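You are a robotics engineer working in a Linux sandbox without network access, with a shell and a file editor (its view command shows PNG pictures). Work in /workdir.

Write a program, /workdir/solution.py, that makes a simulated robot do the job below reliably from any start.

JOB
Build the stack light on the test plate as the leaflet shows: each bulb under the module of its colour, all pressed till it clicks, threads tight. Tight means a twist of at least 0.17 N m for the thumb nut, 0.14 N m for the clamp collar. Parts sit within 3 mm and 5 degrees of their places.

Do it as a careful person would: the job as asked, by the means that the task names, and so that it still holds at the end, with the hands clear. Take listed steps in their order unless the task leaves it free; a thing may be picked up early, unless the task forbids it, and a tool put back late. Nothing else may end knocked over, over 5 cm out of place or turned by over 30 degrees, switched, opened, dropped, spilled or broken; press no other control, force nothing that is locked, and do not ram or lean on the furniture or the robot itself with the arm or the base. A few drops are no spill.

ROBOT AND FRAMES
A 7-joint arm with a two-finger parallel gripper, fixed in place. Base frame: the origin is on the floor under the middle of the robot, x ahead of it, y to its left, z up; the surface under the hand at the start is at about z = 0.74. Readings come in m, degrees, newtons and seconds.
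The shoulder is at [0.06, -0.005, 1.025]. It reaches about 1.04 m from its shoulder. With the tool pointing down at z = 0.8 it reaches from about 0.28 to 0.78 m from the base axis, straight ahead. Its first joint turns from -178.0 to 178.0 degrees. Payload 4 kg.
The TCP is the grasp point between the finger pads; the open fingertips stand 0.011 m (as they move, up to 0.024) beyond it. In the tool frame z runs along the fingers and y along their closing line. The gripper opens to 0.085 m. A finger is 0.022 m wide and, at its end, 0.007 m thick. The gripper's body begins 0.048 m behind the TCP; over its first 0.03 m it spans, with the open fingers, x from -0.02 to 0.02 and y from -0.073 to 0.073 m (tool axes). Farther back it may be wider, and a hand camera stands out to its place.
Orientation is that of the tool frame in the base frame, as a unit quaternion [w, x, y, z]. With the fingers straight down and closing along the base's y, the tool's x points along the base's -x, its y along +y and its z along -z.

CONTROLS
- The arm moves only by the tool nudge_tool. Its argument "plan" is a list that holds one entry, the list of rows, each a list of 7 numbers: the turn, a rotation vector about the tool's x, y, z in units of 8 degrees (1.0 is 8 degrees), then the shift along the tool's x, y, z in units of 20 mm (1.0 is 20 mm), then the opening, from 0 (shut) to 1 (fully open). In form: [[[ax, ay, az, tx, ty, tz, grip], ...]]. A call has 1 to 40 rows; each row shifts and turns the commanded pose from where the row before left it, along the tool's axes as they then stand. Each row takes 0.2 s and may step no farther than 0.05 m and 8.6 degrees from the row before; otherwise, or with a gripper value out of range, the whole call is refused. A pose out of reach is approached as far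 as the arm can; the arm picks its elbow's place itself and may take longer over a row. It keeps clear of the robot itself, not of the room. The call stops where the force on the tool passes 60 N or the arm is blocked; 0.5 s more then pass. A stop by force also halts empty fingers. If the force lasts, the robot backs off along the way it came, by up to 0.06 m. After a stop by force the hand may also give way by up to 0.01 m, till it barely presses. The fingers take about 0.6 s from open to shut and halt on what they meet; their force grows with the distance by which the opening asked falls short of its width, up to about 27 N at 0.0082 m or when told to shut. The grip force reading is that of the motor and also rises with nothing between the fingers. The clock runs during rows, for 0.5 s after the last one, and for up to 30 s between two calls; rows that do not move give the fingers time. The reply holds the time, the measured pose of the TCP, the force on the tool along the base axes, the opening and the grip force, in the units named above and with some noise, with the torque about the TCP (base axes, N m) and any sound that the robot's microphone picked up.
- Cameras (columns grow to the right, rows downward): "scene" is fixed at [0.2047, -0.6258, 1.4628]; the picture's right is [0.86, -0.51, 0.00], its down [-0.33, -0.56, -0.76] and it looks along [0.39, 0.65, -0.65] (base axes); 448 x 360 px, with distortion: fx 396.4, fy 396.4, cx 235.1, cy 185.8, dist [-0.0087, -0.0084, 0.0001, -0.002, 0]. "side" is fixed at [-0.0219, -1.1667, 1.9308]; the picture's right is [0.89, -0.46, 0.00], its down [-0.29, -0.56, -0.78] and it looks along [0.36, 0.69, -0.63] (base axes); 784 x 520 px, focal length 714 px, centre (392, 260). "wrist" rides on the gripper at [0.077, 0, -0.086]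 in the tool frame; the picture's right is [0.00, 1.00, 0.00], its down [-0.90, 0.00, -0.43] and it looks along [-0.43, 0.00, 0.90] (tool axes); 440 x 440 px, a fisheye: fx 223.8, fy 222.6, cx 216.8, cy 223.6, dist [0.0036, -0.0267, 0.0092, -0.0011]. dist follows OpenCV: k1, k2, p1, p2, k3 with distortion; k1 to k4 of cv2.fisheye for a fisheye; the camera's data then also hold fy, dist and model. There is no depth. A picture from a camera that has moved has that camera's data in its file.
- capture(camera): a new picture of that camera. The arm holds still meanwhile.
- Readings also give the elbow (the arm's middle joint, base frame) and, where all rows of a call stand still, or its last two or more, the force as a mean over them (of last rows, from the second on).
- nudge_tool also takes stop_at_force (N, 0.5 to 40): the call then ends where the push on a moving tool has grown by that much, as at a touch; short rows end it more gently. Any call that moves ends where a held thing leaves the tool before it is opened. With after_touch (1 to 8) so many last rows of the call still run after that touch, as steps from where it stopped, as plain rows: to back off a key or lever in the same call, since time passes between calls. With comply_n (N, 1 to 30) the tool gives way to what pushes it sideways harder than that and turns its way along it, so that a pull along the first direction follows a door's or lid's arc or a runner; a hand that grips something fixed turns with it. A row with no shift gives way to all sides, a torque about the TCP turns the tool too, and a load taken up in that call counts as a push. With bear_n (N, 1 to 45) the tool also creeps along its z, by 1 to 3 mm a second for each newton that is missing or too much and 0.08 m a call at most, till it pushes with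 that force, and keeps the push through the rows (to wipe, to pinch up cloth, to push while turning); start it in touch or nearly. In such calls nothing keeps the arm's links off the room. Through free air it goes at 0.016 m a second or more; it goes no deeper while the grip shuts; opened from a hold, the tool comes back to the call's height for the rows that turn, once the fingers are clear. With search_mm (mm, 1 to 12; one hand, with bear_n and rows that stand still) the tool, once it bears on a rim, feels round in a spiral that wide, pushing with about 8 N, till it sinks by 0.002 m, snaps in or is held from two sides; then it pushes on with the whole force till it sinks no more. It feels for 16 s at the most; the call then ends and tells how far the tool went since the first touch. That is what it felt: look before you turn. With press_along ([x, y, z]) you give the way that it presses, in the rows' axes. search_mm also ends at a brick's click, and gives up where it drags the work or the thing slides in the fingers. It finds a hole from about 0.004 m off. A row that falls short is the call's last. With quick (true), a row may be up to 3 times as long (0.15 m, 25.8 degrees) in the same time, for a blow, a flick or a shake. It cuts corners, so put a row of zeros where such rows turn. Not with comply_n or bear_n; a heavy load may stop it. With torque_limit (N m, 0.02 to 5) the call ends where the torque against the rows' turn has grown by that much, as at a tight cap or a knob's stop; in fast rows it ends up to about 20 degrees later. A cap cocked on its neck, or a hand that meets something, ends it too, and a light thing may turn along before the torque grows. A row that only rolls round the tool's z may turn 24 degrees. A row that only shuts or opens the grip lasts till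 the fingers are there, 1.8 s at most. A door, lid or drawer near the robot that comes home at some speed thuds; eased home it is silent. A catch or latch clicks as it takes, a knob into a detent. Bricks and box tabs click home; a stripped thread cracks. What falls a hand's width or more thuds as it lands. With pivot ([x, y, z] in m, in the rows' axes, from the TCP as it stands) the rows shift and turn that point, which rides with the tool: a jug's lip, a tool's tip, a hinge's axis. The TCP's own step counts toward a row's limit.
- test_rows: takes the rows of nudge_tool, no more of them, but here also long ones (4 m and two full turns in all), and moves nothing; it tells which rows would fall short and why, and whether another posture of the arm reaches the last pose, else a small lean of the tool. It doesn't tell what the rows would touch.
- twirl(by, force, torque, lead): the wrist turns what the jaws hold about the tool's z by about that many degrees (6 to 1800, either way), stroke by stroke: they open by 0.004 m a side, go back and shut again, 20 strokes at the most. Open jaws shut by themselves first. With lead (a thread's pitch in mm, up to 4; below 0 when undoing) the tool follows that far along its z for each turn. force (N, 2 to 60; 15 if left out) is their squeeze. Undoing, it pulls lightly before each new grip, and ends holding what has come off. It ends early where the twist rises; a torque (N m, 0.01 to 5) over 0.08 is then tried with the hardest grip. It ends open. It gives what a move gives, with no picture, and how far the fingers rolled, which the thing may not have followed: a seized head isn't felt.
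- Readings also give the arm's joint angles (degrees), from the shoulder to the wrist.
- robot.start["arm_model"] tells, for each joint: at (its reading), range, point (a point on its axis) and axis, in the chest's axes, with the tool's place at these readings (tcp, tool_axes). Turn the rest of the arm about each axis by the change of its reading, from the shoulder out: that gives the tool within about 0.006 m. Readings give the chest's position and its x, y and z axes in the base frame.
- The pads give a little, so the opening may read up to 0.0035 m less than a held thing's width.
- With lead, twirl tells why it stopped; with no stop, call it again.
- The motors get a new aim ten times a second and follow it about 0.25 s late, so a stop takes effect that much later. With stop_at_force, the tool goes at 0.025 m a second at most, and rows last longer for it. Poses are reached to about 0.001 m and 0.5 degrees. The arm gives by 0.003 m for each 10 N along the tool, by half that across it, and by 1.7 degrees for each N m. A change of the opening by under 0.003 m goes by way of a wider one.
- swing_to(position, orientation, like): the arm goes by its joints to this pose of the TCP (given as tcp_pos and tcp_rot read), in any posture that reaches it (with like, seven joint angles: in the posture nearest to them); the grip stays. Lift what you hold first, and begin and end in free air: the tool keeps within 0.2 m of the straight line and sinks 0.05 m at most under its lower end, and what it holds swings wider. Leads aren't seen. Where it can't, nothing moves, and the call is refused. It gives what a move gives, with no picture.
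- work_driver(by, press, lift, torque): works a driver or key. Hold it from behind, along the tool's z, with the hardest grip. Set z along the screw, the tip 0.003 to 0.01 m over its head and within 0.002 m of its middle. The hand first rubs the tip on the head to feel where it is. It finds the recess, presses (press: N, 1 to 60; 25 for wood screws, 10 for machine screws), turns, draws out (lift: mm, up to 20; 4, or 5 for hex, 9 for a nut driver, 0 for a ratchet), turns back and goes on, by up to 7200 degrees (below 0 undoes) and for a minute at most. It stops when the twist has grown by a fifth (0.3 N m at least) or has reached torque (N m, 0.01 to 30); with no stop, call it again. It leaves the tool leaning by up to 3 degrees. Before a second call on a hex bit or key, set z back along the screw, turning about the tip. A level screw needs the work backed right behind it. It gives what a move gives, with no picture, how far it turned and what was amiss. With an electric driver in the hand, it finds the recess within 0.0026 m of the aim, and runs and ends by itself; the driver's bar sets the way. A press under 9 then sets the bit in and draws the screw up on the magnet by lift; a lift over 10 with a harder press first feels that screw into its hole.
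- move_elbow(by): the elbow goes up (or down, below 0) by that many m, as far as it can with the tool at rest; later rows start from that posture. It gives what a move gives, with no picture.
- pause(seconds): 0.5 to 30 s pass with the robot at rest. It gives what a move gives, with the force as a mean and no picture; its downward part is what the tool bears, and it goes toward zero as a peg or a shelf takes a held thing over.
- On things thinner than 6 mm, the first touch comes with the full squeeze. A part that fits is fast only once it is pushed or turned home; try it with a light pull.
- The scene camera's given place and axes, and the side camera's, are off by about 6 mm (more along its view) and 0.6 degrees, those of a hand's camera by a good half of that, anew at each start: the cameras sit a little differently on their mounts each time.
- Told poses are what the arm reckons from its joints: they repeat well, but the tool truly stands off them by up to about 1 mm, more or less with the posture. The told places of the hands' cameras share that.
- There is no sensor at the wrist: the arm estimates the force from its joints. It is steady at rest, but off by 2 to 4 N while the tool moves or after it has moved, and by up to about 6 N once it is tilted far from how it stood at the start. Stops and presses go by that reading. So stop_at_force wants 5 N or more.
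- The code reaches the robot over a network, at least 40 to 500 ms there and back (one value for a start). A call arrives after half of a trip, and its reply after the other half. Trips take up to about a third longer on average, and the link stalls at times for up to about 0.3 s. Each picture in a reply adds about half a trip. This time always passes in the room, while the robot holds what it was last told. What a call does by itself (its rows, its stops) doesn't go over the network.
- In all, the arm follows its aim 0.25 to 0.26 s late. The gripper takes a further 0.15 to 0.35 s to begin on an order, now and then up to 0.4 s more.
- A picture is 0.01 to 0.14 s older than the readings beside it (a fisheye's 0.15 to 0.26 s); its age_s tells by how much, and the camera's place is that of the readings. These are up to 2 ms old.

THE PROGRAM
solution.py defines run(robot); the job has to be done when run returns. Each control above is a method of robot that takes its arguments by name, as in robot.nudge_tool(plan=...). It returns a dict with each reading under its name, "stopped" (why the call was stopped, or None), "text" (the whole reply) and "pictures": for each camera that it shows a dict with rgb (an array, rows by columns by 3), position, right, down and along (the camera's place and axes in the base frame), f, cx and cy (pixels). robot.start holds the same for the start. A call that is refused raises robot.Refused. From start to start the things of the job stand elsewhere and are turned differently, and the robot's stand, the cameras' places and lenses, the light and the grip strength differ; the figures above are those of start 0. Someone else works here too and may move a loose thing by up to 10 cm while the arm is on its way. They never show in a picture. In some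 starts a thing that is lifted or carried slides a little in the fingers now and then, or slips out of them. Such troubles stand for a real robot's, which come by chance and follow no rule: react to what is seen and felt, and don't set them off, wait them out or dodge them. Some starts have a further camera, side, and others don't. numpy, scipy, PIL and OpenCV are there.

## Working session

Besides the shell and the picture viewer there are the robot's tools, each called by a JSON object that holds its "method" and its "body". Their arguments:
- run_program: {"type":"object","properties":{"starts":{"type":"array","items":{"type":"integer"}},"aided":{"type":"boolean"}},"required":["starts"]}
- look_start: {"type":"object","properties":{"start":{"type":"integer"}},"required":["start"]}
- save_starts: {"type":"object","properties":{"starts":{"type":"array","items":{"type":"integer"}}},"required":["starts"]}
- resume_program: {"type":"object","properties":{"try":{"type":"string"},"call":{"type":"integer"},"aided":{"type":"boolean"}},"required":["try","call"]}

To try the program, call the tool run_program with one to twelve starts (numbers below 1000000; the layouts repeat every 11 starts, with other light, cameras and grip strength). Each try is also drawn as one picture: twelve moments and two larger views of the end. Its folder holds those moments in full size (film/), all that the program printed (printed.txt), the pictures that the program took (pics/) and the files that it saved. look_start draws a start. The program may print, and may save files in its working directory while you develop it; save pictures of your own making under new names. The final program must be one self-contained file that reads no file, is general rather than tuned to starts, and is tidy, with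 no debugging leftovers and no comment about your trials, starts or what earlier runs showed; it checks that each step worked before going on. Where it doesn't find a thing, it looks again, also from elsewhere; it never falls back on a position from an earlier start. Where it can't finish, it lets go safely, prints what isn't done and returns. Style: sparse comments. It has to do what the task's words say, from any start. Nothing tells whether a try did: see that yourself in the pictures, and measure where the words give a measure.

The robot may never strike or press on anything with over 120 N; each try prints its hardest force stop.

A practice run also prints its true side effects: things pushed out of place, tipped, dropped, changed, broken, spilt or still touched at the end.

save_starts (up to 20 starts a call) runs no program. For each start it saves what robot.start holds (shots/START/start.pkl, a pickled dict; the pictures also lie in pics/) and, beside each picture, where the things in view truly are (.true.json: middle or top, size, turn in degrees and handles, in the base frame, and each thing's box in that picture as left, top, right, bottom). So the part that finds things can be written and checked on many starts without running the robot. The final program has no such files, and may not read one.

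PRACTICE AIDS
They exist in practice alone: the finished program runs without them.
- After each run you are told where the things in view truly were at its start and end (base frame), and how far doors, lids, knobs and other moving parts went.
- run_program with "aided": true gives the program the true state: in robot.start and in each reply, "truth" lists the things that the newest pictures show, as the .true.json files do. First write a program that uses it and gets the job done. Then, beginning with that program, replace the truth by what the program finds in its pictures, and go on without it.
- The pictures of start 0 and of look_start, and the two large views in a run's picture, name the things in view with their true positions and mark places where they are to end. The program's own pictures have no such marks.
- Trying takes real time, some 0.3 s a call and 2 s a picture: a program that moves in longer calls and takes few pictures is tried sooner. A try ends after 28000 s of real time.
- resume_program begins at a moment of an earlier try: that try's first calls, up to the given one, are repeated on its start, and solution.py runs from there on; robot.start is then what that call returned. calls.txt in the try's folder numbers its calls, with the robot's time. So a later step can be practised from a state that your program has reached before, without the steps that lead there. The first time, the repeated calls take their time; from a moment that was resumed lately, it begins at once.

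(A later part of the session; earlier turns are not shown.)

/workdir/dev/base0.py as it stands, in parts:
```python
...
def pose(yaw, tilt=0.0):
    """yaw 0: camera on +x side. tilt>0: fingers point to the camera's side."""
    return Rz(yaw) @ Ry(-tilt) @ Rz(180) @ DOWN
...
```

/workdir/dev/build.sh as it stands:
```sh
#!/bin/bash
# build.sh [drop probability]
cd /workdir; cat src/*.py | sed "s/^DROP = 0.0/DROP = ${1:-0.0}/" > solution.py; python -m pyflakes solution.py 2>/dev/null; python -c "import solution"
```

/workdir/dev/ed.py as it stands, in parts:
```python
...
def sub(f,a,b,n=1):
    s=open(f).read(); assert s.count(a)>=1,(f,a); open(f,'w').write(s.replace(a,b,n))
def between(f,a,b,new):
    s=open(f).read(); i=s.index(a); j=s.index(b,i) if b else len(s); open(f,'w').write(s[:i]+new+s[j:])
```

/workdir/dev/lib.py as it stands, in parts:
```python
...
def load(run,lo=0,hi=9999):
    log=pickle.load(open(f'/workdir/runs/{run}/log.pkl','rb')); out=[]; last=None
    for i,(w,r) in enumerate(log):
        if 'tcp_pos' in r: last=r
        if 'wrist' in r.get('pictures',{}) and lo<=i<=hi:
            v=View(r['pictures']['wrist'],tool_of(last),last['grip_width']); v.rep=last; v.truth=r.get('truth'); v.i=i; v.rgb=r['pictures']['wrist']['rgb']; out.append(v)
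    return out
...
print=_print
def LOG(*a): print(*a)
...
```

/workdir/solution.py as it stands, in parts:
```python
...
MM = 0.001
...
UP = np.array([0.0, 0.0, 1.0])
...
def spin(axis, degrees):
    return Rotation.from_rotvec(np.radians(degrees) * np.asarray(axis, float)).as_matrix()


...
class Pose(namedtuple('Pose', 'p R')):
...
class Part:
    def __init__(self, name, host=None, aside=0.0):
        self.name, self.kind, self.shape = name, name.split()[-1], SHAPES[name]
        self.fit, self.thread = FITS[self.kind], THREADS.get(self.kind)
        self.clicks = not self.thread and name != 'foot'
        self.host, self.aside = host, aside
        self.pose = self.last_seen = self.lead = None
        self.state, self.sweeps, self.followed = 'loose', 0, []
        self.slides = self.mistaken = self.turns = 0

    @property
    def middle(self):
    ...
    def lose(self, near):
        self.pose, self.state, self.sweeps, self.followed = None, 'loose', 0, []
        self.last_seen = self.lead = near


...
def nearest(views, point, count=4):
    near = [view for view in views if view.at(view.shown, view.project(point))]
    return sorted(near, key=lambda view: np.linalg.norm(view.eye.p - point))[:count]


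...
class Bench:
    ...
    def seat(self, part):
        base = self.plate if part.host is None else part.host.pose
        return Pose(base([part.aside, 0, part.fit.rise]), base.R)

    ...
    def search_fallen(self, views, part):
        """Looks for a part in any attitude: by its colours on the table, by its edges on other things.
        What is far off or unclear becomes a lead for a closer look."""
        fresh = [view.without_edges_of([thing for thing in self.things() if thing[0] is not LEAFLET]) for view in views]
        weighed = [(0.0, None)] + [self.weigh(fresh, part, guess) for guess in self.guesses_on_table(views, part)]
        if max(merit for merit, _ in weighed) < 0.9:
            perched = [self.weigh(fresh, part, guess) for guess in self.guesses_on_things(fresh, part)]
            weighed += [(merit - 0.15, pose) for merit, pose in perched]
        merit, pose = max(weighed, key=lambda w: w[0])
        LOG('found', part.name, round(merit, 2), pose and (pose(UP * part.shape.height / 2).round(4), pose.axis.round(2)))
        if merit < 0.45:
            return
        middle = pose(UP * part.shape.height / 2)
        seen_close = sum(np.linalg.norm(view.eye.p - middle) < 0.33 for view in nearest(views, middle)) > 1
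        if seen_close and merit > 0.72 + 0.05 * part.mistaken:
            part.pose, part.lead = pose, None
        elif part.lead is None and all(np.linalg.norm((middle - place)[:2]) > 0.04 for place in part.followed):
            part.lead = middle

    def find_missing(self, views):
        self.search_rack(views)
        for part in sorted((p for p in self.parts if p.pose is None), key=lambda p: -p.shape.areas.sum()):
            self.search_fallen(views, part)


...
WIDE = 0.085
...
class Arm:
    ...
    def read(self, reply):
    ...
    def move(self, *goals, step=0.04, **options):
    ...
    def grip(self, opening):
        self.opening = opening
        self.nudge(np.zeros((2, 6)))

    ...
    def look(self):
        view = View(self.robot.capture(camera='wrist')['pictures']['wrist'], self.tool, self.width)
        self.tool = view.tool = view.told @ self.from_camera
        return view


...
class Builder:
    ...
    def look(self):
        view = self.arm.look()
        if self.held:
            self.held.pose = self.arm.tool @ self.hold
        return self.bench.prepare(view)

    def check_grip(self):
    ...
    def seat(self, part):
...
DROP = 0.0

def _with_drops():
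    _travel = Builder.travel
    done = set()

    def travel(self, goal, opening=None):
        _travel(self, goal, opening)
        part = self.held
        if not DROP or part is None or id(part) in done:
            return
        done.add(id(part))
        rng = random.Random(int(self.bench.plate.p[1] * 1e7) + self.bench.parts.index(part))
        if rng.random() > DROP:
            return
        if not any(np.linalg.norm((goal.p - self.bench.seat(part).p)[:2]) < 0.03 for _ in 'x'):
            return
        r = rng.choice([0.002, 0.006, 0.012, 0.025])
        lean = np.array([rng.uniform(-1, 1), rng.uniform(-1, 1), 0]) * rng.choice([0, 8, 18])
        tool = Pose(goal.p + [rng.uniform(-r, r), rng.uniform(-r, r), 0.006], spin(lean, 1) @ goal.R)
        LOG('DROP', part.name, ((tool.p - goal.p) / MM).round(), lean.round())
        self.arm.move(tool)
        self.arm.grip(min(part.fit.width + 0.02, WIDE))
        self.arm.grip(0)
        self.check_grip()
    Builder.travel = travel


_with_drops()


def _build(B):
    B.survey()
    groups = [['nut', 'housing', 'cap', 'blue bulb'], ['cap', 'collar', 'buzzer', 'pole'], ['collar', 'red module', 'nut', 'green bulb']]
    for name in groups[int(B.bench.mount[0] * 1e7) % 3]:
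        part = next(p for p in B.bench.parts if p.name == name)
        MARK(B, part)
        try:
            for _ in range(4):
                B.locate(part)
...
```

```bash
cd /workdir && cat src/d_arm.py src/e_plan.py
```

```text
# ---------------------------------------------------------------- the arm

SHOULDER = np.array([0.06, 0.0, 1.025])
UPPER_ARM, FOREARM, HAND = 0.4208, 0.3143, 0.3095
WIDE = 0.085
CAMERA = np.array([0.077, 0.0, -0.086])


class Setback(Exception):
    """A step did not work; another attempt may."""


def bearing(point):
    return heading(point - SHOULDER)


def tool_axes(yaw, tilt=0.0):
    """Fingers down with the camera toward the yaw; the tilt swings the fingertips that way."""
    return rot_z(yaw) @ rot_y(-tilt) @ np.diag([1.0, -1.0, -1.0])


def attitude(tool):
    """The tool's lean, as a rotation vector, and its yaw, counted so that the wrist does not wind up."""
    lean = unit(np.cross(-UP, tool.axis)) * angle(-UP, tool.axis)
    yaw = heading(spin(lean, -1) @ tool.R[:, 0])
    return lean, bearing(tool.p) + wrap(yaw - bearing(tool.p))


def between(a, b, shares):
    (lean_a, yaw_a), (lean_b, yaw_b) = attitude(a), attitude(b)
    return [Pose(a.p + (b.p - a.p) * s, spin(lean_a + (lean_b - lean_a) * s, 1) @ tool_axes(yaw_a + (yaw_b - yaw_a) * s))
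            for s in shares]


def path(a, b, step):
    (lean_a, yaw_a), (lean_b, yaw_b) = attitude(a), attitude(b)
    turn = abs(yaw_b - yaw_a) + np.linalg.norm(lean_b - lean_a)
    count = max(1, math.ceil(np.linalg.norm(b.p - a.p) / step), math.ceil(turn / 8))
    return between(a, b, np.arange(1, count + 1) / count)


def forearm(tool):
    """The elbow and the wrist for a pose of the tool, with the elbow up."""
    wrist = tool.p - HAND * tool.axis
    far, out = np.linalg.norm(wrist - SHOULDER), unit(wrist - SHOULDER)
    along = min((far ** 2 + UPPER_ARM ** 2 - FOREARM ** 2) / (2 * far), UPPER_ARM)
    return SHOULDER + out * along + unit(UP - out * out[2]) * math.sqrt(UPPER_ARM ** 2 - along ** 2), wrist


def reachable(tool, slack=0.0):
    """Whether the arm gets there with its joints well off their limits."""
    elbow, wrist = forearm(tool)
    way = unit(wrist - elbow)
    unrolled = unit(way - tool.axis * (way @ tool.axis))
    return (0.27 < np.linalg.norm(wrist - SHOULDER) < 0.715 + slack and 10 < angle(way, tool.axis) < 110
            and angle(unrolled, tool.R[:, 0]) < 155)


class Arm:
    def __init__(self, robot):
        self.robot, self.clicks = robot, 0
        self.read(robot.start)
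        self.opening = min(self.width, WIDE)
        self.from_camera = View(robot.start['pictures']['wrist'], self.tool, self.width).told.inverse() @ self.tool

    def read(self, reply):
        w, *xyz = reply['tcp_rot']
        self.tool = Pose(np.array(reply['tcp_pos'], float), Rotation.from_quat([*xyz, w]).as_matrix())
        self.width, self.joints = reply['grip_width'], reply['joint angles']
        heard = str(reply.get('heard'))
        self.clicks += heard.count('snap') - heard.count('pop')
        if reply.get('heard'): LOG('  heard', heard)
        self.rolled = reply.get('fingers rolled', 0)
        return reply['stopped'] or ''

    def call(self, name, **arguments):
        """Gives the reason why the call was stopped, if it was."""
        try:
            return self.read(getattr(self.robot, name)(**arguments))
        except self.robot.Refused as why:
            raise Setback(f'{name} was refused: {why}')

    def nudge(self, steps, **options):
        rows = [[*map(float, step), float(self.opening / WIDE)] for step in steps]
        for first in range(0, len(rows), 40):
            if stopped := self.call('nudge_tool', plan=[rows[first:first + 40]], **options):
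                return stopped
        return ''

    def move(self, *goals, step=0.04, **options):
        steps, here = [], self.tool
        for goal in goals:
            for there in path(here, goal, step):
                turn = Rotation.from_matrix(here.R.T @ there.R).as_rotvec(degrees=True)
                steps.append([*turn / 8, *here.local(there.p) / 0.02])
                here = there
            steps.append(np.zeros(6))
        return self.nudge(steps + [np.zeros(6)], **options)

    def feel(self, goal, force=6, step=0.005):
        """Moves slowly and tells whether something was touched."""
        return bool(self.move(goal, step=step, stop_at_force=force))

    def bear(self, force, distance=0.0, **options):
        """Creeps straight down until the tool pushes with the force, and keeps pushing."""
        rows = min(7 + round(max(distance, 0) / 0.003), 40)
        self.nudge(np.zeros((rows, 6)), bear_n=force, press_along=(-UP @ self.tool.R).tolist(), **options)

    def grip(self, opening):
        self.opening = opening
        self.nudge(np.zeros((2, 6)))

    def roll_to(self, joint):
        turn = self.joints[6] - joint
        count = 1 + int(abs(turn) / 20)
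        self.nudge([[0, 0, turn / count / 8, 0, 0, 0]] * count + [np.zeros(6)])

    def swing(self, tool):
        x, y, z, w = Rotation.from_matrix(tool.R).as_quat().tolist()
        return self.call('swing_to', position=tool.p.tolist(), orientation=[w, x, y, z], like=[0, 15, 0, 85, 0, 65, 0])

    def lift_elbow(self):
        if abs(self.joints[2]) > 25:
            self.call('move_elbow', by=0.3)

    def look(self):
        view = View(self.robot.capture(camera='wrist')['pictures']['wrist'], self.tool, self.width)
        self.tool = view.tool = view.told @ self.from_camera
        return view


# ---------------------------------------------------------------- planning

FLOOR = 0.062
MARGIN = 0.01
STEEP = (50, -40)
Grip = namedtuple('Grip', 'part tool gate opening')


def upright_tilt(hold):
    """The tool's tilt at which a part held like this stands upright."""
    return math.degrees(math.atan2(hold.axis[0], -hold.axis[2]))


def squared(part, hold):
    """The hold after the pads have turned the part's axis parallel to themselves."""
    waist, turn = hold(UP * part.fit.waist), np.cross(hold.axis, unit(hold.axis * [1, 0, 1]))
    axes = Rotation.from_rotvec(turn).as_matrix() @ hold.R
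    return Pose(waist - axes[:, 2] * part.fit.waist, axes)


def twist_of(tool):
    return attitude(tool)[1] - bearing(tool.p)


def lowest(tool, balls):
    return (tool(balls[:, :3])[:, 2] - balls[:, 3]).min() - TABLE


def loaded(part, hold):
    return np.vstack([hand_balls(part.fit.width), part_balls(part.shape, hold)])


def grip_pose(part, pose, yaw, tilt, lift=0.0):
    """The tool's pose with the part between the pads. Steep grips leave room to set it down turned by a quarter."""
    fit, axes = part.fit, tool_axes(yaw, tilt)
    dip, span = PAD * abs(math.sin(math.radians(tilt))), PAD * math.cos(math.radians(tilt))
    past_axis = min(fit.width / 2 - 0.002, PAD)
    if quarter_turns(pose) == 1:
        along = max(0.0025, fit.waist - 0.0125) + span if tilt in STEEP else fit.waist
        tips = pose(UP * along) + UP * (dip - past_axis)
    else:
        upright = quarter_turns(pose) == 0
        height = fit.tip if upright else max(0.0025, part.shape.height - fit.waist - 0.0125)
        if part.shape.height < 0.016:
            past_axis = 0.0135
        ahead = past_axis - span if tilt in STEEP else 0.004 * min(abs(tilt) / 20, 1)
        tips = pose(UP * part.shape.height * (not upright)) + UP * (height + lift + dip) + rot_z(yaw)[:, 0] * ahead * np.sign(tilt)
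    return Pose(tips - axes[:, 2] * fingertip(fit.width), axes)


class Planner:
    """Chooses grips, places and routes that the arm can reach and that keep clear of everything."""

    def __init__(self, bench):
        self.bench = bench

    def gate(self, tool, balls, without=(), least=0.0):
        """The lowest pose above this one from which the hand can travel."""
        for rise in max(least, FLOOR - lowest(tool, balls)) + np.arange(0, 0.13, 0.008):
            if not reachable(tool.raised(rise)):
                break
            if self.bench.room([tool.raised(rise)], balls, without) > MARGIN + 0.003:
                return tool.raised(rise)
        return None

    def shaft(self, tool, gate, opening, without):
        """The least gap round the open hand on its way between a pose and the gate above it."""
        if gate is None or not reachable(tool) or lowest(tool, hand_balls(opening)) < 0.0015:
            return -1.0
        return self.bench.room([tool] + path(tool, gate, 0.012), hand_balls(opening), without, 0.01)

    def grips(self, part, pose, steep=False):
        """Grips on the part at a pose, the best first."""
        ahead = bearing(pose.p)
        if quarter_turns(pose) == 1:
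            yaws = [heading(pose.axis), heading(-pose.axis)]
            ways = zip(yaws[::-1], STEEP) if steep else None
        else:
            yaws, ways = ahead + np.arange(-135, 136, 15), None
        ways = ways or [(yaw, tilt) for yaw in yaws for tilt in (STEEP if steep else (0, 8, 15, 22, 28, 36, 44, -10, -20))]
        lifts = (0.0, 0.004) if quarter_turns(pose) == 0 and part.fit.tip > 0.01 else (0.0,)
        queue = [(abs(tilt) / 12 + abs(wrap(yaw - ahead)) / 120 + lift / 0.005 + (0.016 - spare) / 0.012, yaw, tilt, lift, spare, None)
                 for yaw, tilt in ways if abs(wrap(yaw - ahead)) < 140 for lift in lifts for spare in (0.016, 0.008)]
        heapq.heapify(queue)
        while queue:
            cost, yaw, tilt, lift, spare, grip = heapq.heappop(queue)
            if grip:
                yield grip
                continue
            tool, opening = grip_pose(part, pose, yaw, tilt, lift), part.fit.width + spare
            if not reachable(tool) or self.bench.room([tool], hand_balls(opening), [part], 0.003) < 0.0025:
                continue
            top = max(hull[:, 2].max() for hull in hulls(part.shape, pose)) - TABLE
            gate = self.gate(tool, hand_balls(opening), [part], top + 0.016 - lowest(tool, hand_balls(opening)))
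            room = self.shaft(tool, gate, opening, [part])
            if room >= 0.0025 and self.gate(tool, loaded(part, tool.inverse() @ pose), [part]):
                heapq.heappush(queue, (cost + (0.01 - room) / 0.004, yaw, tilt, lift, spare, Grip(part, tool, gate, opening)))

    def seats(self, part, hold):
        """Ways to bring a part that is held like this onto its seat, the handiest first."""
        if part.thread and abs(upright_tilt(hold)) > 3:
            return
        seat, opening = self.bench.seat(part), part.fit.width + 0.012
        tools = [Pose(seat.p, rot_z(turn) @ seat.R) @ hold.inverse() for turn in range(0, 360, 15 if part.shape.round else 180)]
        if part.thread and self.bench.room(tools, hand_balls(part.fit.width + 0.009), [part], 0.003) < 0.0015:
            return
        for tool in sorted(tools, key=lambda t: abs(twist_of(t))):
            if abs(twist_of(tool)) < 140 and reachable(tool):
                gate = self.gate(tool, loaded(part, hold), [part], part.fit.entry + 0.013)
                if self.shaft(tool, gate, opening, [part]) >= 0.0015:
                    yield Grip(part, tool, gate, opening)

    def useful_grip(self, part, pose):
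        """A grip that seats the part if it stands upright, or else one that turns it toward upright."""
        if quarter_turns(pose):
            return next(self.grips(part, pose, steep=True), None)
        return next((g for g in self.grips(part, pose) if any(self.seats(part, g.tool.inverse() @ pose))), None)

    def next_grip(self, part):
        """The grip to take next toward seating the part, and whether it is the one that seats it."""
        seat = self.bench.seat(part)
        holds = [grip_pose(part, seat, bearing(seat.p), tilt).inverse() @ seat for tilt in (0, 15)]
        crowded = seat.p
        if any(any(self.seats(part, hold)) for hold in holds):
            if not askew(part.pose) and (grip := self.useful_grip(part, part.pose)):
                return grip, quarter_turns(part.pose) == 0
            if grip := next(self.grips(part, part.pose), None):
                return grip, False
            crowded = part.middle
        gaps = {p: np.linalg.norm((p.middle - crowded)[:2]) - p.shape.radius for p in self.bench.loose() if p is not part}
        for other in sorted(gaps, key=gaps.get):
            if gaps[other] < 0.1 and (grip := next(self.grips(other, other.pose), None)):
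                return grip, False
        part.lose(part.middle)
        raise Setback(f'there is no way to grip the {part.name}')

    def free_spots(self, part, near):
        pose, half = self.bench.table
        spots = pose(grid(np.arange(-half[0], half[0], 0.025), np.arange(-half[1], half[1], 0.025), [0.01]))
        reach = np.linalg.norm((spots - SHOULDER)[:, :2], axis=1)
        spots = spots[(reach > 0.36) & (reach < 0.64) & (self.bench.inset(spots) > 0.05 + part.shape.radius)
                      & (np.linalg.norm(spots - self.bench.plate.p, axis=1) > 0.12)]
        room = np.min([shape.distance(at.local(spots)) for shape, at in self.bench.things([part])], 0) - part.shape.radius
        order = np.argsort(np.linalg.norm((spots - near)[:, :2], axis=1) - 4 * np.minimum(room, 0.06))
        return spots[order][room[order] > 0.02]

    def resting_places(self, part, hold, near):
        """Ways to set a held part down on the table, as nearly upright as the grip allows."""
        up, opening = upright_tilt(hold), part.fit.width + 0.012
        tilt = min((t for t in up + np.arange(-180, 181, 90) if -48 < t < 58), key=lambda t: abs(t - up))
        for spot in self.free_spots(part, near)[:60]:
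            for twist in (0, -45, 45, -90, 90, -120, 120):
                tool = Pose(np.zeros(3), tool_axes(bearing(spot) + twist, tilt))
                middle = (tool @ hold)(UP * part.shape.height / 2)
                low = min(lowest(tool, part_balls(part.shape, hold)), lowest(tool, hand_balls(part.fit.width)) - 0.0016)
                tool = tool.shifted(np.append((spot - middle)[:2], -low))
                if reachable(tool) and self.bench.room([tool], loaded(part, hold), [part]) > 0.008:
                    gate = self.gate(tool, loaded(part, hold), [part])
                    if self.shaft(tool, gate, opening, [part]) > 0.005:
                        yield Grip(part, tool, gate, opening)

    def viewpoint(self, spot, height, balls):
        """A pose with the camera over a spot of the table, or as near to that as the hand can go."""
        for shift in sorted(grid([0, -0.05, -0.1, 0.05], [0, -0.08, 0.08], [0, 0.05, 0.1]), key=np.linalg.norm):
            eye = np.array([spot[0], spot[1], TABLE + height]) + shift
            axes = tool_axes(bearing(eye) / 2, 20 if np.linalg.norm((eye - SHOULDER)[:2]) > 0.56 else 10)
            tool = Pose(eye - axes @ CAMERA, axes)
            if reachable(tool) and self.bench.room([tool], balls) > 0.025:
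                return tool
        return None

    def route(self, start, goal, balls):
        """Poses that lead from one gate to another, by way of two others at the most."""
        margin = min(MARGIN, self.bench.room([start, goal], balls) - 0.002)
        floor = min(FLOOR, lowest(start, balls), lowest(goal, balls)) - 0.006

        def free(tools):
            return (all(reachable(tool, 0.01) and lowest(tool, balls) > floor for tool in tools)
                    and self.bench.room(tools, balls, most=margin) >= margin)

        def share(point):
            return np.linalg.norm(point - start.p) / (np.linalg.norm(point - start.p) + np.linalg.norm(point - goal.p) + 1e-9)

        if free(path(start, goal, 0.015)):
            return [goal]
        points = [*grid(np.arange(0.3, 0.85, 0.07), np.arange(-0.5, 0.55, 0.08), TABLE + np.arange(0.12, 0.45, 0.06)),
                  *[end.p + UP * rise for end in (start, goal) for rise in (0.03, 0.06, 0.1, 0.16, 0.24)]]
        points.sort(key=lambda p: np.linalg.norm(p - start.p) + np.linalg.norm(p - goal.p))
        firsts, lasts = [], []
        for point in points[:250]:
            via = Pose(point, between(start, goal, [share(point)])[0].R)
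            if not free([via]):
                continue
            first, last = free(path(start, via, 0.015)), free(path(via, goal, 0.015))
            if first and last:
                return [via, goal]
            if first or last:
                for other in (lasts if first else firsts)[:4]:
                    if free(path(via, other, 0.015)):
                        return [via, other, goal] if first else [other, via, goal]
                (firsts if first else lasts).append(via)
        raise Setback('there is no free way for the hand')
```

```bash
cd /workdir && cat src/f_job.py
```

```text
# ---------------------------------------------------------------- the job

SWEEPS = ((0.29, 0.27), (0.22, 0.2), (0.25, 0.34), (0.33, 0.14))


class Stuck(Exception):
    """The job cannot be finished."""


class Builder:
    def __init__(self, robot):
        self.arm, self.bench = Arm(robot), Bench()
        self.plan = Planner(self.bench)
        self.held = self.hold = self.hold_support = self.clicks_due = None
        self.doubts = []

    # -- moving and looking

    def balls(self, *openings):
        if self.held:
            return loaded(self.held, self.hold)
        return np.vstack([hand_balls(opening) for opening in {self.arm.opening, *openings}])

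    def look(self):
        view = self.arm.look()
        if self.held:
            self.held.pose = self.arm.tool @ self.hold
        return self.bench.prepare(view)

    def check_grip(self):
        part = self.held
        if part and self.arm.width < part.fit.width - 0.005:
            self.held = None
            part.lose(self.arm.tool.p)
            self.arm.grip(part.fit.width + 0.012)
            self.arm.call('pause', seconds=1.5)
            raise Setback(f'the {part.name} slipped out of the fingers')

    def rise(self, *openings):
        """Goes straight up until the hand is free to travel."""
        here = self.arm.tool
        gate = self.plan.gate(here, self.balls(*openings)) or here.raised(0.06)
        if gate.p[2] > here.p[2] + 0.002:
            stopped = self.arm.move(gate, step=0.02)
            self.check_grip()
            if stopped:
                raise Setback(f'the way up was blocked: {stopped}')

    def travel(self, goal, opening=None):
        self.rise(*[] if opening is None else [opening])
        if opening is not None:
            self.arm.opening = opening
        self.arm.lift_elbow()
        stopped = self.arm.move(*self.plan.route(self.arm.tool, goal, self.balls()))
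        self.check_grip()
        if stopped or np.linalg.norm(self.arm.tool.p - goal.p) > 0.006:
            raise Setback(f'the hand did not arrive: {stopped}')

    # -- finding things

    def views_over(self, spots, height):
        views = []
        for spot in spots:
            if tool := self.plan.viewpoint(spot, height, hand_balls(WIDE)):
                try:
                    self.travel(tool, WIDE)
                    views.append(self.look())
                except Setback as why:
                    print(why)
        return views

    def views_of_table(self, height, width):
        spots = [(-0.13, -width), (0.1, -width), (0.1, 0), (0.1, width), (-0.13, width), (-0.13, 0)]
        return self.views_over(self.bench.plate.p[:2] + spots, height)

    def views_of_seat(self, part):
        """Looks at the part's seat from up to three sides."""
        top = self.bench.seat(part)(UP * (part.shape.height + min(part.fit.entry, 0.027)))
        for twist in (0, -80, 80):
            axes = tool_axes(bearing(top) + twist)
            tool = Pose(top + UP * 0.04 + axes[:, 0] * 0.02, axes)
            if reachable(tool) and self.bench.room([tool], hand_balls(WIDE)) > MARGIN:
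                self.travel(tool, WIDE)
                yield self.look()

    def survey(self):
        """Finds the plate, the fixtures and the parts, and how the camera sits on the hand."""
        bench, views = self.bench, []
        for y in (0.0, 0.2, -0.2):
            self.arm.swing(Pose(np.array([0.45, y, 1.08]), tool_axes(0, 15)))
            self.arm.grip(WIDE)
            views.append(self.look())
            if bench.find_plate(views):
                break
        else:
            raise Stuck('the test plate was not found')
        views += self.views_of_table(*SWEEPS[0])
        bench.find_plate(views)
        for twist in (0, -75, -140, 75, 140):
            axes = tool_axes(bearing(bench.plate.p) + twist)
            self.travel(Pose(bench.plate.p + UP * 0.1 - axes[:, 0] * 0.03, axes))
            views.append(self.look())
        bench.mount, (bench.plate,), _ = calibrate(views, [(PLATE, bench.plate)], bench.mount)
        bench.find_fixtures([bench.prepare(view) for view in views])
        bench.search_rack(views)
        bench.search_standing(views)
        found = bench.loose()
        bench.mount, (bench.plate, *poses), mad = calibrate(views, [(PLATE, bench.plate)] + [(p.shape, p.pose) for p in found], bench.mount)
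        for part, pose in zip(found, poses):
            part.pose = pose
        bench.find_missing([bench.prepare(view) for view in views])
        LOG('survey', len(found), 'mount', (bench.mount / MM).round(1), 'plate', bench.plate.p.round(4), round(heading(bench.plate.R[:, 0]), 2), round(mad, 3))

    def locate(self, wanted):
        """Looks for every part whose place is not known: where there is a lead to it, then all over the table."""
        def worth_seeking(p):
            return p.pose is None and (p.lead is not None or p.sweeps < (len(SWEEPS) if p is wanted else 1))

        while lost := list(filter(worth_seeking, self.bench.parts)):
            part = min(lost, key=lambda p: (p.lead is None, p.sweeps))
            if part.lead is not None:
                views = list(self.views_of_seat(part)) if self.bench.lost_at_seat(part) and not part.followed else []
                views += self.views_over(part.lead[:2] + [(-0.06, -0.07), (-0.06, 0.07), (0.03, 0)], 0.19)
                part.followed.append(part.lead)
                part.lead = None
            else:
                views = self.views_of_table(*SWEEPS[part.sweeps])
                for other in lost:
                    other.sweeps += 1
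            for view in views:
                self.bench.verify(view)
            self.bench.find_missing(views)
        if wanted.pose is None:
            raise Stuck(f'the {wanted.name} was not found')

    # -- picking up and setting down

    def sight(self, part, spread):
        """Takes a close look at a part that is about to be gripped; gives how far it is from where it was thought to be."""
        view, before = self.look(), part.middle
        pose, support = refit([view], part.shape, part.pose, self.bench.others(part), spread)
        LOG('  sight', part.name, ((pose.p - part.pose.p) / MM).round(1), round(support, 2), self.bench.agreement(view, part))
        if gone := self.bench.verify(view, part if support > 0.35 else None):
            raise Setback(f'the {gone[0].name} has been moved')
        if support < 0.2:
            part.lose(before)
            part.mistaken += 1
            raise Setback(f'the {part.name} is not as it was seen before')
        part.pose = pose
        return part.middle - before

    def fit_hold(self, view, hold):
        """The held part's pose in the hand as a picture shows it, level shifts and the foot's turn only."""
        shape, tool = self.held.shape, self.arm.tool
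        pose, support = align([view], shape, tool @ hold, freedom_of(shape, tool @ hold), stiffness=0.3)
        return tool.inverse() @ pose, support

    def pick(self, grip):
        part, arm = grip.part, self.arm
        self.travel(grip.gate, grip.opening)
        goal = grip.tool.shifted(self.sight(part, 0.004))
        if arm.feel(goal):
            part.lose(part.middle)
            raise Setback(f'the fingers met something on their way to the {part.name}')
        goal = goal.shifted(self.sight(part, 0.001))
        if np.linalg.norm(goal.p - arm.tool.p) > 0.0008:
            arm.feel(goal)
        arm.grip(0)
        if abs(arm.width - part.fit.width) > 0.004:
            arm.grip(grip.opening)
            part.lose(part.middle)
            part.mistaken += 1
            raise Setback(f'the grip on the {part.name} failed')
        self.held, self.hold, part.state = part, squared(part, arm.tool.inverse() @ part.pose), 'held'
        part.mistaken = 0
        view = self.look()
        self.hold, self.hold_support = self.fit_hold(view, self.hold)
        LOG('  hold', (self.hold(UP * part.fit.waist) / MM).round(1), round(self.hold_support, 2), arm.width)

    def check_hold(self, view):
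        """Follows small shifts of the held part. One picture cannot tell a sideways shift from a downward one."""
        part, (hold, support) = self.held, self.fit_hold(view, self.hold)
        LOG('  in hand', ((hold.p - self.hold.p) / MM).round(2), round(support, 2), self.arm.width)
        shift = hold.p - self.hold.p
        if part.slides < 3 and (np.linalg.norm(shift) > 0.0013 + 0.0004 * part.slides or support < 0.6 * self.hold_support):
            part.slides += 1
            raise Setback(f'the {part.name} slid in the fingers')
        self.hold = hold.shifted(-shift / 2)
        part.pose = self.arm.tool @ self.hold

    def let_go(self):
        part, self.held = self.held, None
        self.arm.grip(part.fit.width + 0.012)
        part.pose, part.state = self.arm.tool @ self.hold, 'loose'

    def put_down(self, to_regrip):
        """Sets the held part on a free place of the table; if it is to be gripped anew, on one that suits that."""
        part, arm = self.held, self.arm
        places = list(itertools.islice(self.plan.resting_places(part, self.hold, arm.tool.p), 150))
        if not places:
            raise Stuck(f'there is no free place for the {part.name}')
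        place = next((s for s in places if to_regrip and self.plan.useful_grip(part, s.tool @ self.hold)), places[0])
        self.travel(place.gate)
        touched = arm.feel(place.tool.raised(0.006)) or arm.feel(place.tool.raised(-0.008), step=0.002)
        self.check_grip()
        LOG('  put down', touched, ((arm.tool.p - place.tool.p) / MM).round(1))
        self.let_go()
        self.rise()
        part.lose(part.middle)

    def fetch(self, part):
        """Ends with the part in the hand, gripped so that it can be seated."""
        for _ in range(8):
            self.locate(part)
            grip, fit_to_seat = self.plan.next_grip(part)
            LOG('grip', grip.part.name, fit_to_seat, round(twist_of(grip.tool)), round(math.degrees(math.asin(grip.tool.R[2, 0]))))
            self.pick(grip)
            if fit_to_seat:
                return
            self.put_down(grip.part is part)
        raise Setback(f'the {part.name} could not be gripped the right way')

    # -- assembling

    def sight_stack(self, view, part):
        """Measures anew where the stack stands, by its foot or by the can on its top."""
        guide = part.host.host if part.host.kind == 'pole' else part.host
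        pose, support = refit([view], guide.shape, guide.pose, self.bench.others(guide), 0.002)
        shift = (pose.p - guide.pose.p) * 0.7
        LOG('  stack', guide.name, (shift / 0.7 / MM).round(2), round(support, 2), self.bench.agreement(view, guide))
        for other in self.bench.parts:
            if other.state == 'seated' and support > 0.25:
                other.pose = other.pose.shifted(shift)

    def gap(self, part):
        return (self.arm.tool @ self.hold).p[2] - self.bench.seat(part).p[2]

    def is_home(self, part):
        self.check_grip()
        LOG('  gap', round(self.gap(part) / MM, 1), ((self.arm.tool @ self.hold).p - self.bench.seat(part).p)[:2].round(4) / MM)
        return self.arm.clicks >= self.clicks_due or self.gap(part) < 0.002

    def bear_home(self, part):
        """Pushes the held part down, feeling for the way in if need be; tells whether it got onto its seat."""
        force = 10 if part.clicks else 7
        self.arm.bear(force, self.gap(part))
        if not self.is_home(part):
            self.arm.bear(force, search_mm=3)
            self.check_grip()
            self.arm.bear(force, self.gap(part))
        return self.is_home(part)

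    def insert(self, part):
        """Lowers the held part until it bears on its seat."""
        arm, fit, part.turns = self.arm, part.fit, 0
        for _ in range(3):
            way = next(self.plan.seats(part, self.hold), None)
            if way is None:
                raise Setback(f'the {part.name} cannot be seated with this grip')
            self.travel(way.gate)
            view = self.look()
            self.check_hold(view)
            if part.host:
                self.sight_stack(view, part)
            way = min(self.plan.seats(part, self.hold), key=lambda s: angle(s.tool.R[:, 0], way.tool.R[:, 0]), default=way)
            any(arm.feel(way.tool.raised(height + 0.003)) for height in sorted({fit.entry, fit.close}, reverse=True))
            self.check_grip()
            if self.bear_home(part):
                return
            arm.move(arm.tool.raised(way.gate.p[2] - arm.tool.p[2]), step=0.01)
            self.check_grip()
        raise Setback(f'the {part.name} does not go onto its seat')

    def shows(self, view, part):
        quality = self.bench.agreement(view, part)
        support = refit([view], part.shape, part.pose, self.bench.others(part), 0.002)[1]
        LOG('  shows', part.name, quality and round(quality, 2), round(support, 2))
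        return (0.4 if quality is None else quality) + 2 * support > 1.2

    def check_seated(self, part):
        """Makes sure that the part is on its seat, looking from other sides if need be."""
        self.rise()
        if not (self.shows(self.look(), part) or any(self.shows(view, part) for view in self.views_of_seat(part))):
            part.lose(part.middle)
            raise Setback(f'the {part.name} is not on its seat')

    def press(self, part):
        """Presses on the part's top with the shut fingers."""
        top = part.pose(UP * part.shape.height)
        for tilt in (0, 10, 20):
            axes = tool_axes(bearing(top), tilt)
            tool = Pose(top - axes[:, 2] * fingertip(0), axes)
            if gate := self.plan.gate(tool, hand_balls(0)):
                self.travel(gate, 0)
                self.arm.bear(10, gate.p[2] - tool.p[2])
                self.arm.bear(30)
                LOG('  pressed', round((self.arm.tool.p[2] - tool.p[2]) / MM, 1))
                self.arm.move(gate)
                return

    def is_silent(self, part):
        return part.clicks and self.arm.clicks < self.clicks_due

    def click_home(self, part):
        """Lets go while still pushing, since a light pull undoes the click."""
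        arm, seat = self.arm, self.bench.seat(part)
        if self.is_silent(part):
            arm.bear(18)
        self.let_go()
        if self.is_silent(part):
            LOG('  regrip')
            arm.move(arm.tool.shifted(seat.p - part.pose.p).raised(0.002))
            arm.grip(0)
            arm.bear(12, search_mm=4)
            arm.bear(15)
            arm.grip(part.fit.width + 0.012)
        part.pose, part.state = seat, 'seated'
        self.check_seated(part)
        if self.is_silent(part):
            self.press(part)

    def comes_off(self, part):
        """Tries a screwed part with a light pull; it stays in the hand if it comes off."""
        arm = self.arm
        arm.grip(0)
        start = arm.tool
        self.held, self.hold, part.state = part, start.inverse() @ part.pose, 'held'
        if not arm.feel(start.raised(0.012), force=8, step=0.002):
            return True
        self.held, part.state = None, 'seated'
        arm.grip(part.fit.width + 0.009)
        arm.feel(start)
        return False

    def screw_home(self, part):
        """Runs the part down its thread, then tightens it well past what is asked, as the twist is felt only roughly."""
        arm, thread = self.arm, part.thread
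        roll, yaw = arm.joints[6], heading(arm.tool.R[:, 0])
        self.held, part.state = None, 'seated'

        def twirl(**options):
            stopped = arm.call('twirl', lead=thread.pitch, **options)
            part.turns += arm.rolled / 360
            LOG('  twirl', stopped, arm.rolled, round(part.turns, 2), round((arm.tool @ self.hold).p[2] / MM - 740, 1), arm.width)
            arm.opening = part.fit.width + 0.009
            arm.roll_to(roll)
            part.pose = self.bench.seat(part).raised(-thread.length * min(part.turns / thread.turns, 1))
            arm.feel(grip_pose(part, part.pose, yaw, 0))
            return 'torque asked for' in stopped

        snug = any(twirl(by=1800, torque=0.2) and part.turns > thread.turns - 0.3 for _ in range(5))
        if not snug and self.comes_off(part):
            raise Setback(f'the thread of the {part.name} did not take')
        snug = snug or any(twirl(by=1800, force=60, torque=0.2) for _ in range(2))
        for _ in range(2):
            twirl(by=120, force=60, torque=0.4)
        self.check_seated(part)
        if not snug:
            self.doubts.append(f'the {part.name} may not be screwed tight')

    def recover(self):
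        """Frees the hand after a setback."""
        for _ in range(3):
            try:
                if self.held:
                    self.rise()
                    self.put_down(True)
                self.rise()
                return
            except Setback as why:
                print(why)
        raise Stuck('the hand cannot get free')

    def seat(self, part):
        self.locate(part)
        if part.clicks and not self.is_silent(part) and self.bench.over_seat(part):
            part.pose, part.state = self.bench.seat(part), 'seated'
            return
        self.fetch(part)
        if not (self.bench.over_seat(part) and self.bear_home(part)):
            self.insert(part)
        if part.thread:
            self.screw_home(part)
        else:
            self.click_home(part)

    def mount(self, part):
        self.clicks_due, redone = self.arm.clicks + 1, False
        for _ in range(10):
            try:
                self.seat(part)
                if not self.is_silent(part):
                    return
                if redone:
                    return self.doubts.append(f'the {part.name} was not heard to click')
                redone = True
                part.lose(part.middle)
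                raise Setback(f'the {part.name} did not click')
            except Setback as why:
                print(f'{why}; trying again')
                self.recover()
        raise Stuck(f'the {part.name} could not be fitted')

    def build(self):
        self.survey()
        for part in self.bench.parts:
            MARK(self, part)
            if part.state != 'seated':
                self.mount(part)

    def withdraw(self):
        """Lets go of whatever is held, low over the table, and takes the hand away."""
        try:
            self.recover()
            spot = self.bench.plate.p - [0.18, 0, 0]
            self.views_over([spot], 0.42)
        except (Stuck, Setback) as why:
            print(why)


def run(robot):
    builder = Builder(robot)
    try:
        builder.build()
    except (Stuck, Setback) as why:
        print(f'stopped: {why}')
    if builder.bench.plate is not None:
        builder.withdraw()
    left = builder.doubts + [f'the {p.name} is not fitted' for p in builder.bench.parts if p.state != 'seated']
    print('not done: ' + '; '.join(left) if left else 'the stack light is built')
```

```bash
cd /workdir && cat dev/ed.py && cat dev/sum.sh dev/d.sh dev/e.sh && cat dev/u7.py && cat dev/f1.py && ls runs | tail -30
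```

```text
A,B,C,D,E_,F,Z=[f'/workdir/src/{x}.py' for x in 'a_shapes b_view c_world d_arm e_plan f_job z_dbg'.split()]
def sub(f,a,b,n=1):
    s=open(f).read(); assert s.count(a)>=1,(f,a); open(f,'w').write(s.replace(a,b,n))
def between(f,a,b,new):
    s=open(f).read(); i=s.index(a); j=s.index(b,i) if b else len(s); open(f,'w').write(s[:i]+new+s[j:])
#!/bin/bash
for d in runs/$1_start*; do r=$(basename $d); echo "== $r $(dev/d.sh $r | head -1 | cut -d' ' -f3-4)"; dev/d.sh $r | grep "PRINT\|pop\|thud\|regrip\|pressed\|gone\|crack\|DROP" | cut -c1-150 | head -${2:-14}; done
#!/bin/bash
# dbg without search lines
grep -v "^\[[0-9]* [0-9]*s [0-9]*r\] \(nut\|foot\|pole\|collar\|housing\|cap\|buzzer\|red\|blue\|green\|amber\) " runs/$1/dbg.txt | sed 's/ [0-9]*r\]/]/; s/\(\.[0-9][0-9]\)[0-9]\{6,\}/\1/g; s/the twist at the wrist rose to the torque asked for/TIGHT/; s/  */ /g'
#!/bin/bash
# e.sh RUN LO HI: dbg lines between calls, without candidate lines
dev/d.sh $1 | awk -v lo=$2 -v hi=$3 '{n=substr($1,2)+0; if (n>=lo && n<=hi) print}' | sed 's/array//g; s/; trying again//; s/ [0-9]*s\]/]/' | cut -c1-${4:-130}
"""one line per part: the chain of found attitudes (estimate/true, merit, error) and grips"""
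exec(open('dev/lib.py').read())
import os,re
for d in sorted(glob.glob(f'runs/{sys.argv[1]}*')):
    run=os.path.basename(d); log=getlog(run); print('==',run); out=''; cur=None; keep=False
    for l in list(open(d+'/dbg.txt'))+['[0 ] ===== x']:
        i=int(l[1:].split()[0]); body=l.split('] ',1)[1].strip()
        if body.startswith('====='):
            if keep: print('  ',out)
            out=f'{body[6:]}@{i}:'; cur=body[6:]; keep=False
        elif body.startswith('DROP'): out+=' DROP'; keep=True
        elif m:=re.match(r'(invert|right) \D*(\d)',body): out+=' '+m.group(1)[0].upper()
        elif m:=re.match(r'grip (\D*) (True|False) (\S+) (\S+)',body): out+=f" g{m.group(4)}{'*' if m.group(2)=='True' else ''}"+('' if m.group(1)==cur else f'({m.group(1)})')
        elif body.startswith('PRINT') and 'is built' not in body: out+=f" <{i} {body[6:].replace('; trying again','').replace('the ','').replace(' of fingers','')[:45]}>"; keep=True
        elif m:=re.match(r'found (\D*) (-?[\d.]+) (.*)',body):
            n,mer=m.group(1),float(m.group(2)); nums=[float(x) for x in re.findall(r'-?\d+\.\d*',m.group(3))]; keep=True
            T=[x for w,r in log[max(i-7,0):i+1] if 'tcp_pos' not in r for x in r.get('truth') or [] if n.split()[-1] in x['name']]
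            tag='' if n==cur else n+' '
            if nums and T:
                p=np.array(nums[:3]); t=min(T,key=lambda x:np.linalg.norm(x['centre']-p)); e=np.linalg.norm(p-t['centre'])*1000; a=angle(unit(np.array(nums[3:])),UP)
                out+=f" [{tag}{a:.0f} {mer}"+(f" !{i} true {t['tilt']} e{e:.0f}" if e>4 or abs(a-t['tilt'])>8 else '')+']'
            elif nums: out+=f" [{tag}{angle(unit(np.array(nums[3:])),UP):.0f} {mer}]"
            else: out+=f' [{tag}none]'
    _LOGS.clear()
"""f1.py RUN[,RUN] [CALL]: reruns the fallen search on the views of each logged search."""
exec(open('dev/lib.py').read())
import re
def case(run,i,name,verbose=False):
    global LOG
    log=getlog(run); b=bench_at(run,i)
    part=next(p for p in b.parts if p.name==name and p.state!='seated'); part.lose(None)
    idx=[]
    for j in range(i,0,-1):
        w=log[j][0]
        if 'tcp_pos' not in log[j][1]:
            if log[j-1][1].get('grip_width',0)<0.08 or len(idx)==6 or log[j][1] is None: break
            idx.append(j)
        elif log[j][1]['grip_width']<0.08: break
    V=[view_at(run,j,b) for j in idx]
    lines=[]; LOG=lambda *a: lines.append(' '.join(map(str,a)))
    for v in V: b.verify(v)
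    t=time.time(); b.search_fallen(V,part)
    nums=[float(x) for x in re.findall(r'-?\d+\.\d*',lines[-1])]
    c=[x for v in V for x in v.truth or [] if name.split()[-1] in x['name']]
    if verbose: print('\n'.join(lines[:-1]))
    s=''
    if len(nums)>1 and c:
        p=np.array(nums[1:4]); tr=min(c,key=lambda x:np.linalg.norm(np.array(x['centre'])-p)); e=np.linalg.norm(p-tr['centre'])*1000; a=angle(unit(np.array(nums[4:])),UP)
        s=f"{p.round(3)} tilt {a:.0f}/{tr['tilt']} err {e:.0f}"+(' WRONG' if e>4 or abs(a-tr['tilt'])>10 else '')
    print(run[-7:],i,name,nums[0],'ok' if part.pose else 'lead' if part.lead is not None else '-',s,'%.0fs'%(time.time()-t),flush=True)
    return b,part,V
if __name__=='__main__':
    for run in sys.argv[1].split(','):
        for l in open(f'runs/{run}/dbg.txt'):
            if m:=re.match(r'\[(\d+) .*?\] found (\D*) [\d.]+ ',l):
                if len(sys.argv)<3 or m.group(1) in sys.argv[2].split(','): case(run,int(m.group(1)),m.group(2),len(sys.argv)>3)
        _LOGS.clear()
015_start19
015_start20
015_start21
015_start22
016_start23
016_start24
016_start25
016_start26
016_start27
016_start28
016_start29
016_start30
016_start31
016_start32
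016_start33
016_start37
017_start1
017_start2
017_start3
017_start4
017_start5
017_start6
017_start7
017_start8
018_start1
018_start2
018_start3
018_start5
018_start6
018_start7
```

```bash
cd /workdir && cat dev/lib.py && cat dev/g3.py && ls shots | head -50; df -h /workdir | tail -1; du -sh runs
```

```text
import sys,pickle,glob,time
src=''.join(open(f).read() for f in sorted(glob.glob('/workdir/src/*.py')))
exec(compile(src,'/workdir/v/all.py','exec')); open('/workdir/v/all.py','w').write(src)
np.set_printoptions(suppress=True,linewidth=200,precision=4)
RUNS=['007_start0','006_start1','006_start2','006_start3','006_start4']+[f'007_start{i}' for i in (5,6,7,8,9,10,12)]
ORDER=['foot','nut','nut','pole','collar','housing','blue bulb','blue module','green bulb','green module','amber bulb','amber module','red bulb','red module','buzzer','cap']
def tool_of(rep):
    q=rep['tcp_rot']; return Pose(np.array(rep['tcp_pos'],float),Rotation.from_quat([q[1],q[2],q[3],q[0]]).as_matrix())
def load(run,lo=0,hi=9999):
    log=pickle.load(open(f'/workdir/runs/{run}/log.pkl','rb')); out=[]; last=None
    for i,(w,r) in enumerate(log):
        if 'tcp_pos' in r: last=r
        if 'wrist' in r.get('pictures',{}) and lo<=i<=hi:
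            v=View(r['pictures']['wrist'],tool_of(last),last['grip_width']); v.rep=last; v.truth=r.get('truth'); v.i=i; v.rgb=r['pictures']['wrist']['rgb']; out.append(v)
    return out
def full_truth(V): return max((v.truth for v in V[:9]),key=len)
def true_pose(n,t):
    if t['tilt']>45: return None
    return standing(t['centre'][:2],0.004 if n=='pole' else 0,t['yaw'] if n=='foot' else 0)
PAL=np.array([[0,0,0],[150,200,230],[80,120,150],[60,60,60],[140,140,140],[255,255,255],[255,0,0],[0,200,0],[0,170,255],[0,0,255]],np.uint8)
def bgr(v,g=.75): return ((v.rgb[...,::-1]/255.)**g*255).astype(np.uint8).copy()
def tile(ims,cols,name='a'):
    while len(ims)%cols: ims.append(ims[0]*0)
    cv2.imwrite(f'/workdir/v/{name}.png',np.vstack([np.hstack(ims[i:i+cols]) for i in range(0,len(ims),cols)]))
def crop(v,shape,pose,size=330,text='',draw=True,more=()):
    c=pose(UP*shape.height/2); uv=v.project(c); h=np.abs(v.project(pose(np.vstack([s.hull() for s in shape.solids])))-uv).max()*1.2+4; s=size/(2*h)
    im=cv2.warpAffine(bgr(v,.7),np.array([[s,0,size/2-s*uv[0]],[0,s,size/2-s*uv[1]]]),(size,size),flags=cv2.INTER_CUBIC)
    if draw:
        for sh,po,col in [(shape,pose,(255,0,255))]+[(a,b,(255,255,0)) for a,b in more]:
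            for p in (v.project(po(v.outline(sh,po)[0]))-uv)*s+size/2: cv2.circle(im,(int(round(p[0])),int(round(p[1]))),1,col,-1)
    cv2.putText(im,text,(3,14),0,.45,(255,255,255),1); return im
print=_print
def LOG(*a): print(*a)
_LOGS={}
def getlog(run):
    if run not in _LOGS: _LOGS[run]=pickle.load(open(f'/workdir/runs/{run}/log.pkl','rb'))
    return _LOGS[run]
def restore(d,b=None):
    b=b or Bench(); P=lambda x: None if x is None else Pose(*x)
    b.plate,b.rack,b.leaflet=P(d['plate']),P(d['rack']),P(d['leaflet']); b.table=(P(d['table'][0]),d['table'][1]); b.tint,b.mount=d['tint'],d['mount']
    for p,(x,s) in zip(b.parts,d['parts']): p.pose,p.state=P(x),s
    return b
def bench_at(run,i):
    S=pickle.load(open(f'/workdir/runs/{run}/states.pkl','rb')); return restore(S[max([k for k in S if k<=i] or [min(S)])])
def view_at(run,i,b=None):
    log=getlog(run); r=log[i][1]; last=next(x for w,x in log[i::-1] if 'tcp_pos' in x)
    M=View(log[0][1]['pictures']['wrist'],tool_of(log[0][1]),.085); M=M.told.inverse()@M.tool
    v=View(r['pictures']['wrist'],tool_of(last),last['grip_width']); v.tool=v.told@M; v.rgb=r['pictures']['wrist']['rgb']; v.truth=r.get('truth'); v.i=i
    return (b or bench_at(run,i)).prepare(v)
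"""g3.py RUN:CALL:NAME[:x,y] ...: crops round the true place of a part"""
exec(open('dev/lib.py').read())
ims=[]
for a in sys.argv[1:]:
    run,i,name,*xy=a.split(':'); run='017_start'+run if '_' not in run else run; log=getlog(run); i=int(i)
    while 'tcp_pos' in log[i][1]: i-=1
    v=view_at(run,i); T=[x for x in v.truth if name in x['name']]
    if xy and xy[0][0]=='@': t=dict(centre=[float(q) for q in xy[0][1:].split(',')],size=[.04],tilt=-1)
    elif xy: ref=np.array([float(q) for q in xy[0].split(',')]); t=min(T,key=lambda x:np.linalg.norm(x['centre'][:2]-ref))
    else: t=max(T,key=lambda x:x['tilt'])
    c=np.array(t['centre']); uv=v.project(c); h=max(t['size'])*.8*v.focal[0]/np.linalg.norm(c-v.eye.p)+4; S=190; s=S/(2*h)
    M=np.array([[s,0,S/2-s*uv[0]],[0,s,S/2-s*uv[1]]])
    im=cv2.warpAffine(bgr(v,.7),M,(S,S),flags=cv2.INTER_CUBIC); cv2.putText(im,f'{run[-2:]} {i} t{t["tilt"]}',(3,14),0,.45,(255,0,255),1)
    ims.append(np.vstack([im,cv2.warpAffine(PAL[v.labels],M,(S,S),flags=cv2.INTER_NEAREST)]))
tile(ims,min(len(ims),7))
0
1
10
2
3
4
5
6
7
8
9
/dev/vda        252G  6.0G   76G   8% /
4.6G	runs
```

```bash
cd /workdir && python - <<'E'
exec(open('dev/ed.py').read())
sub(C,"""        self.state, self.sweeps, self.followed = 'loose', 0, []
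        self.slides = self.mistaken = self.turns = 0
""","""        self.slides = self.mistaken = self.turns = 0
        self.lose(None)
""")
sub(C,"""        self.pose = self.last_seen = self.lead = None
        self.slides""","""        self.slides""")
sub(C,"""        self.pose, self.state, self.sweeps, self.followed = None, 'loose', 0, []
        self.last_seen = self.lead = near
""","""        self.pose, self.state, self.last_seen, self.lead = None, 'loose', near, near
        self.sweeps, self.followed, self.candidate = 0, [], (0.0, None)
""")
between(C,"        if merit < 0.45:\n            return\n        middle","    def find_missing","""        if merit > 0.45:
            middle = pose(UP * part.shape.height / 2)
            if sum(np.linalg.norm(view.eye.p - middle) < 0.29 for view in nearest(views, middle)) > 1 and merit > part.candidate[0]:
                part.candidate = merit, pose
            if part.lead is None and all(np.linalg.norm((middle - place)[:2]) > 0.04 for place in part.followed):
                part.lead = middle
        leniency = 0.08 * part.sweeps if part.lead is None else 0.0
        if part.candidate[0] > 0.72 + 0.05 * part.mistaken - leniency:
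            part.pose, part.lead = part.candidate[1], None

""")
sub(C,"What is far off or unclear becomes a lead for a closer look.","What is far off or unclear becomes a lead for a closer look, and is taken only if nothing better turns up.")
between(Z,"def _with_drops():","_with_drops()\n" if False else None,'''def _with_drops():
    _travel, _rise = Builder.travel, Builder.rise
    done = set()

    def fate(self, part):
        rng = random.Random(int(self.bench.plate.p[1] * 1e4) * 100 + self.bench.parts.index(part))
        return rng, rng.random() < DROP and id(part) not in done, rng.random() < 0.35

    def drop(self, part, rng, spread):
        done.add(id(part))
        r, goal = rng.choice(spread), self.arm.tool
        lean = np.array([rng.uniform(-1, 1), rng.uniform(-1, 1), 0]) * rng.choice([0, 8, 18])
        tool = Pose(goal.p + [rng.uniform(-r, r), rng.uniform(-r, r), 0.006], spin(lean, 1) @ goal.R)
        LOG('DROP', part.name, ((tool.p - goal.p) / MM).round(), lean.round())
        self.arm.move(tool)
        self.arm.grip(min(part.fit.width + 0.02, WIDE))
        self.arm.grip(0)
        self.check_grip()

    def rise(self, *a):
        _rise(self, *a)
        if part := self.held:
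            rng, falls, early = fate(self, part)
            if falls and early:
                drop(self, part, rng, [0.002])

    def travel(self, goal, opening=None):
        _travel(self, goal, opening)
        if part := self.held:
            rng, falls, early = fate(self, part)
            if falls and np.linalg.norm((goal.p - self.bench.seat(part).p)[:2]) < 0.03:
                drop(self, part, rng, [0.002, 0.006, 0.012])
    Builder.travel, Builder.rise = travel, rise


_with_drops()
''')
E
dev/build.sh 0.13 && grep -n "^DROP" solution.py && python - <<'E'
exec(open('/workdir/dev/lib.py').read())
import os
ims=[]
for k in range(11):
    f=sorted(glob.glob(f'/workdir/shots/{k}/pics/*scene.png'))
    print(k,f[:1])
E
```

```text
1835:DROP = 0.13
0 ['/workdir/shots/0/pics/000_scene.png']
1 ['/workdir/shots/1/pics/000_scene.png']
2 ['/workdir/shots/2/pics/000_scene.png']
3 ['/workdir/shots/3/pics/000_scene.png']
4 ['/workdir/shots/4/pics/000_scene.png']
5 ['/workdir/shots/5/pics/000_scene.png']
6 ['/workdir/shots/6/pics/000_scene.png']
7 ['/workdir/shots/7/pics/000_scene.png']
8 ['/workdir/shots/8/pics/000_scene.png']
9 ['/workdir/shots/9/pics/000_scene.png']
10 ['/workdir/shots/10/pics/000_scene.png']
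```

```bash
cd /workdir && python - <<'E'
import cv2, numpy as np, json, glob
ims=[]
for k in range(11):
    im=cv2.imread(f'shots/{k}/pics/000_scene.png'); t=json.load(open(f'shots/{k}/pics/000_scene.true.json'))
    T=t if isinstance(t,list) else next(v for v in t.values() if isinstance(v,list))
    L=[x for x in T if 'leaf' in x['name']]
    if not L: print(k,[x['name'] for x in T][:3]); ims.append(np.zeros((260,340,3),np.uint8)); continue
    b=[v for kk,v in L[0].items() if 'box' in kk][0]
    l,tp,r,bt=[int(v) for v in b]; c=im[max(tp,0):bt,max(l,0):r]
    ims.append(cv2.resize(c,(340,260),interpolation=cv2.INTER_CUBIC))
ims.append(ims[0]*0)
cv2.imwrite('v/a.png',np.vstack([np.hstack(ims[i:i+4]) for i in range(0,12,4)]))
E
```

```text
0 ['tower foot', 'thumb nut', 'thumb nut']
1 ['tower foot', 'thumb nut', 'thumb nut']
2 ['tower foot', 'thumb nut', 'thumb nut']
3 ['tower foot', 'thumb nut', 'thumb nut']
4 ['tower foot', 'thumb nut', 'thumb nut']
5 ['tower foot', 'thumb nut', 'thumb nut']
6 ['tower foot', 'thumb nut', 'thumb nut']
7 ['tower foot', 'thumb nut', 'thumb nut']
8 ['tower foot', 'thumb nut', 'thumb nut']
9 ['tower foot', 'thumb nut', 'thumb nut']
10 ['tower foot', 'thumb nut', 'thumb nut']
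```

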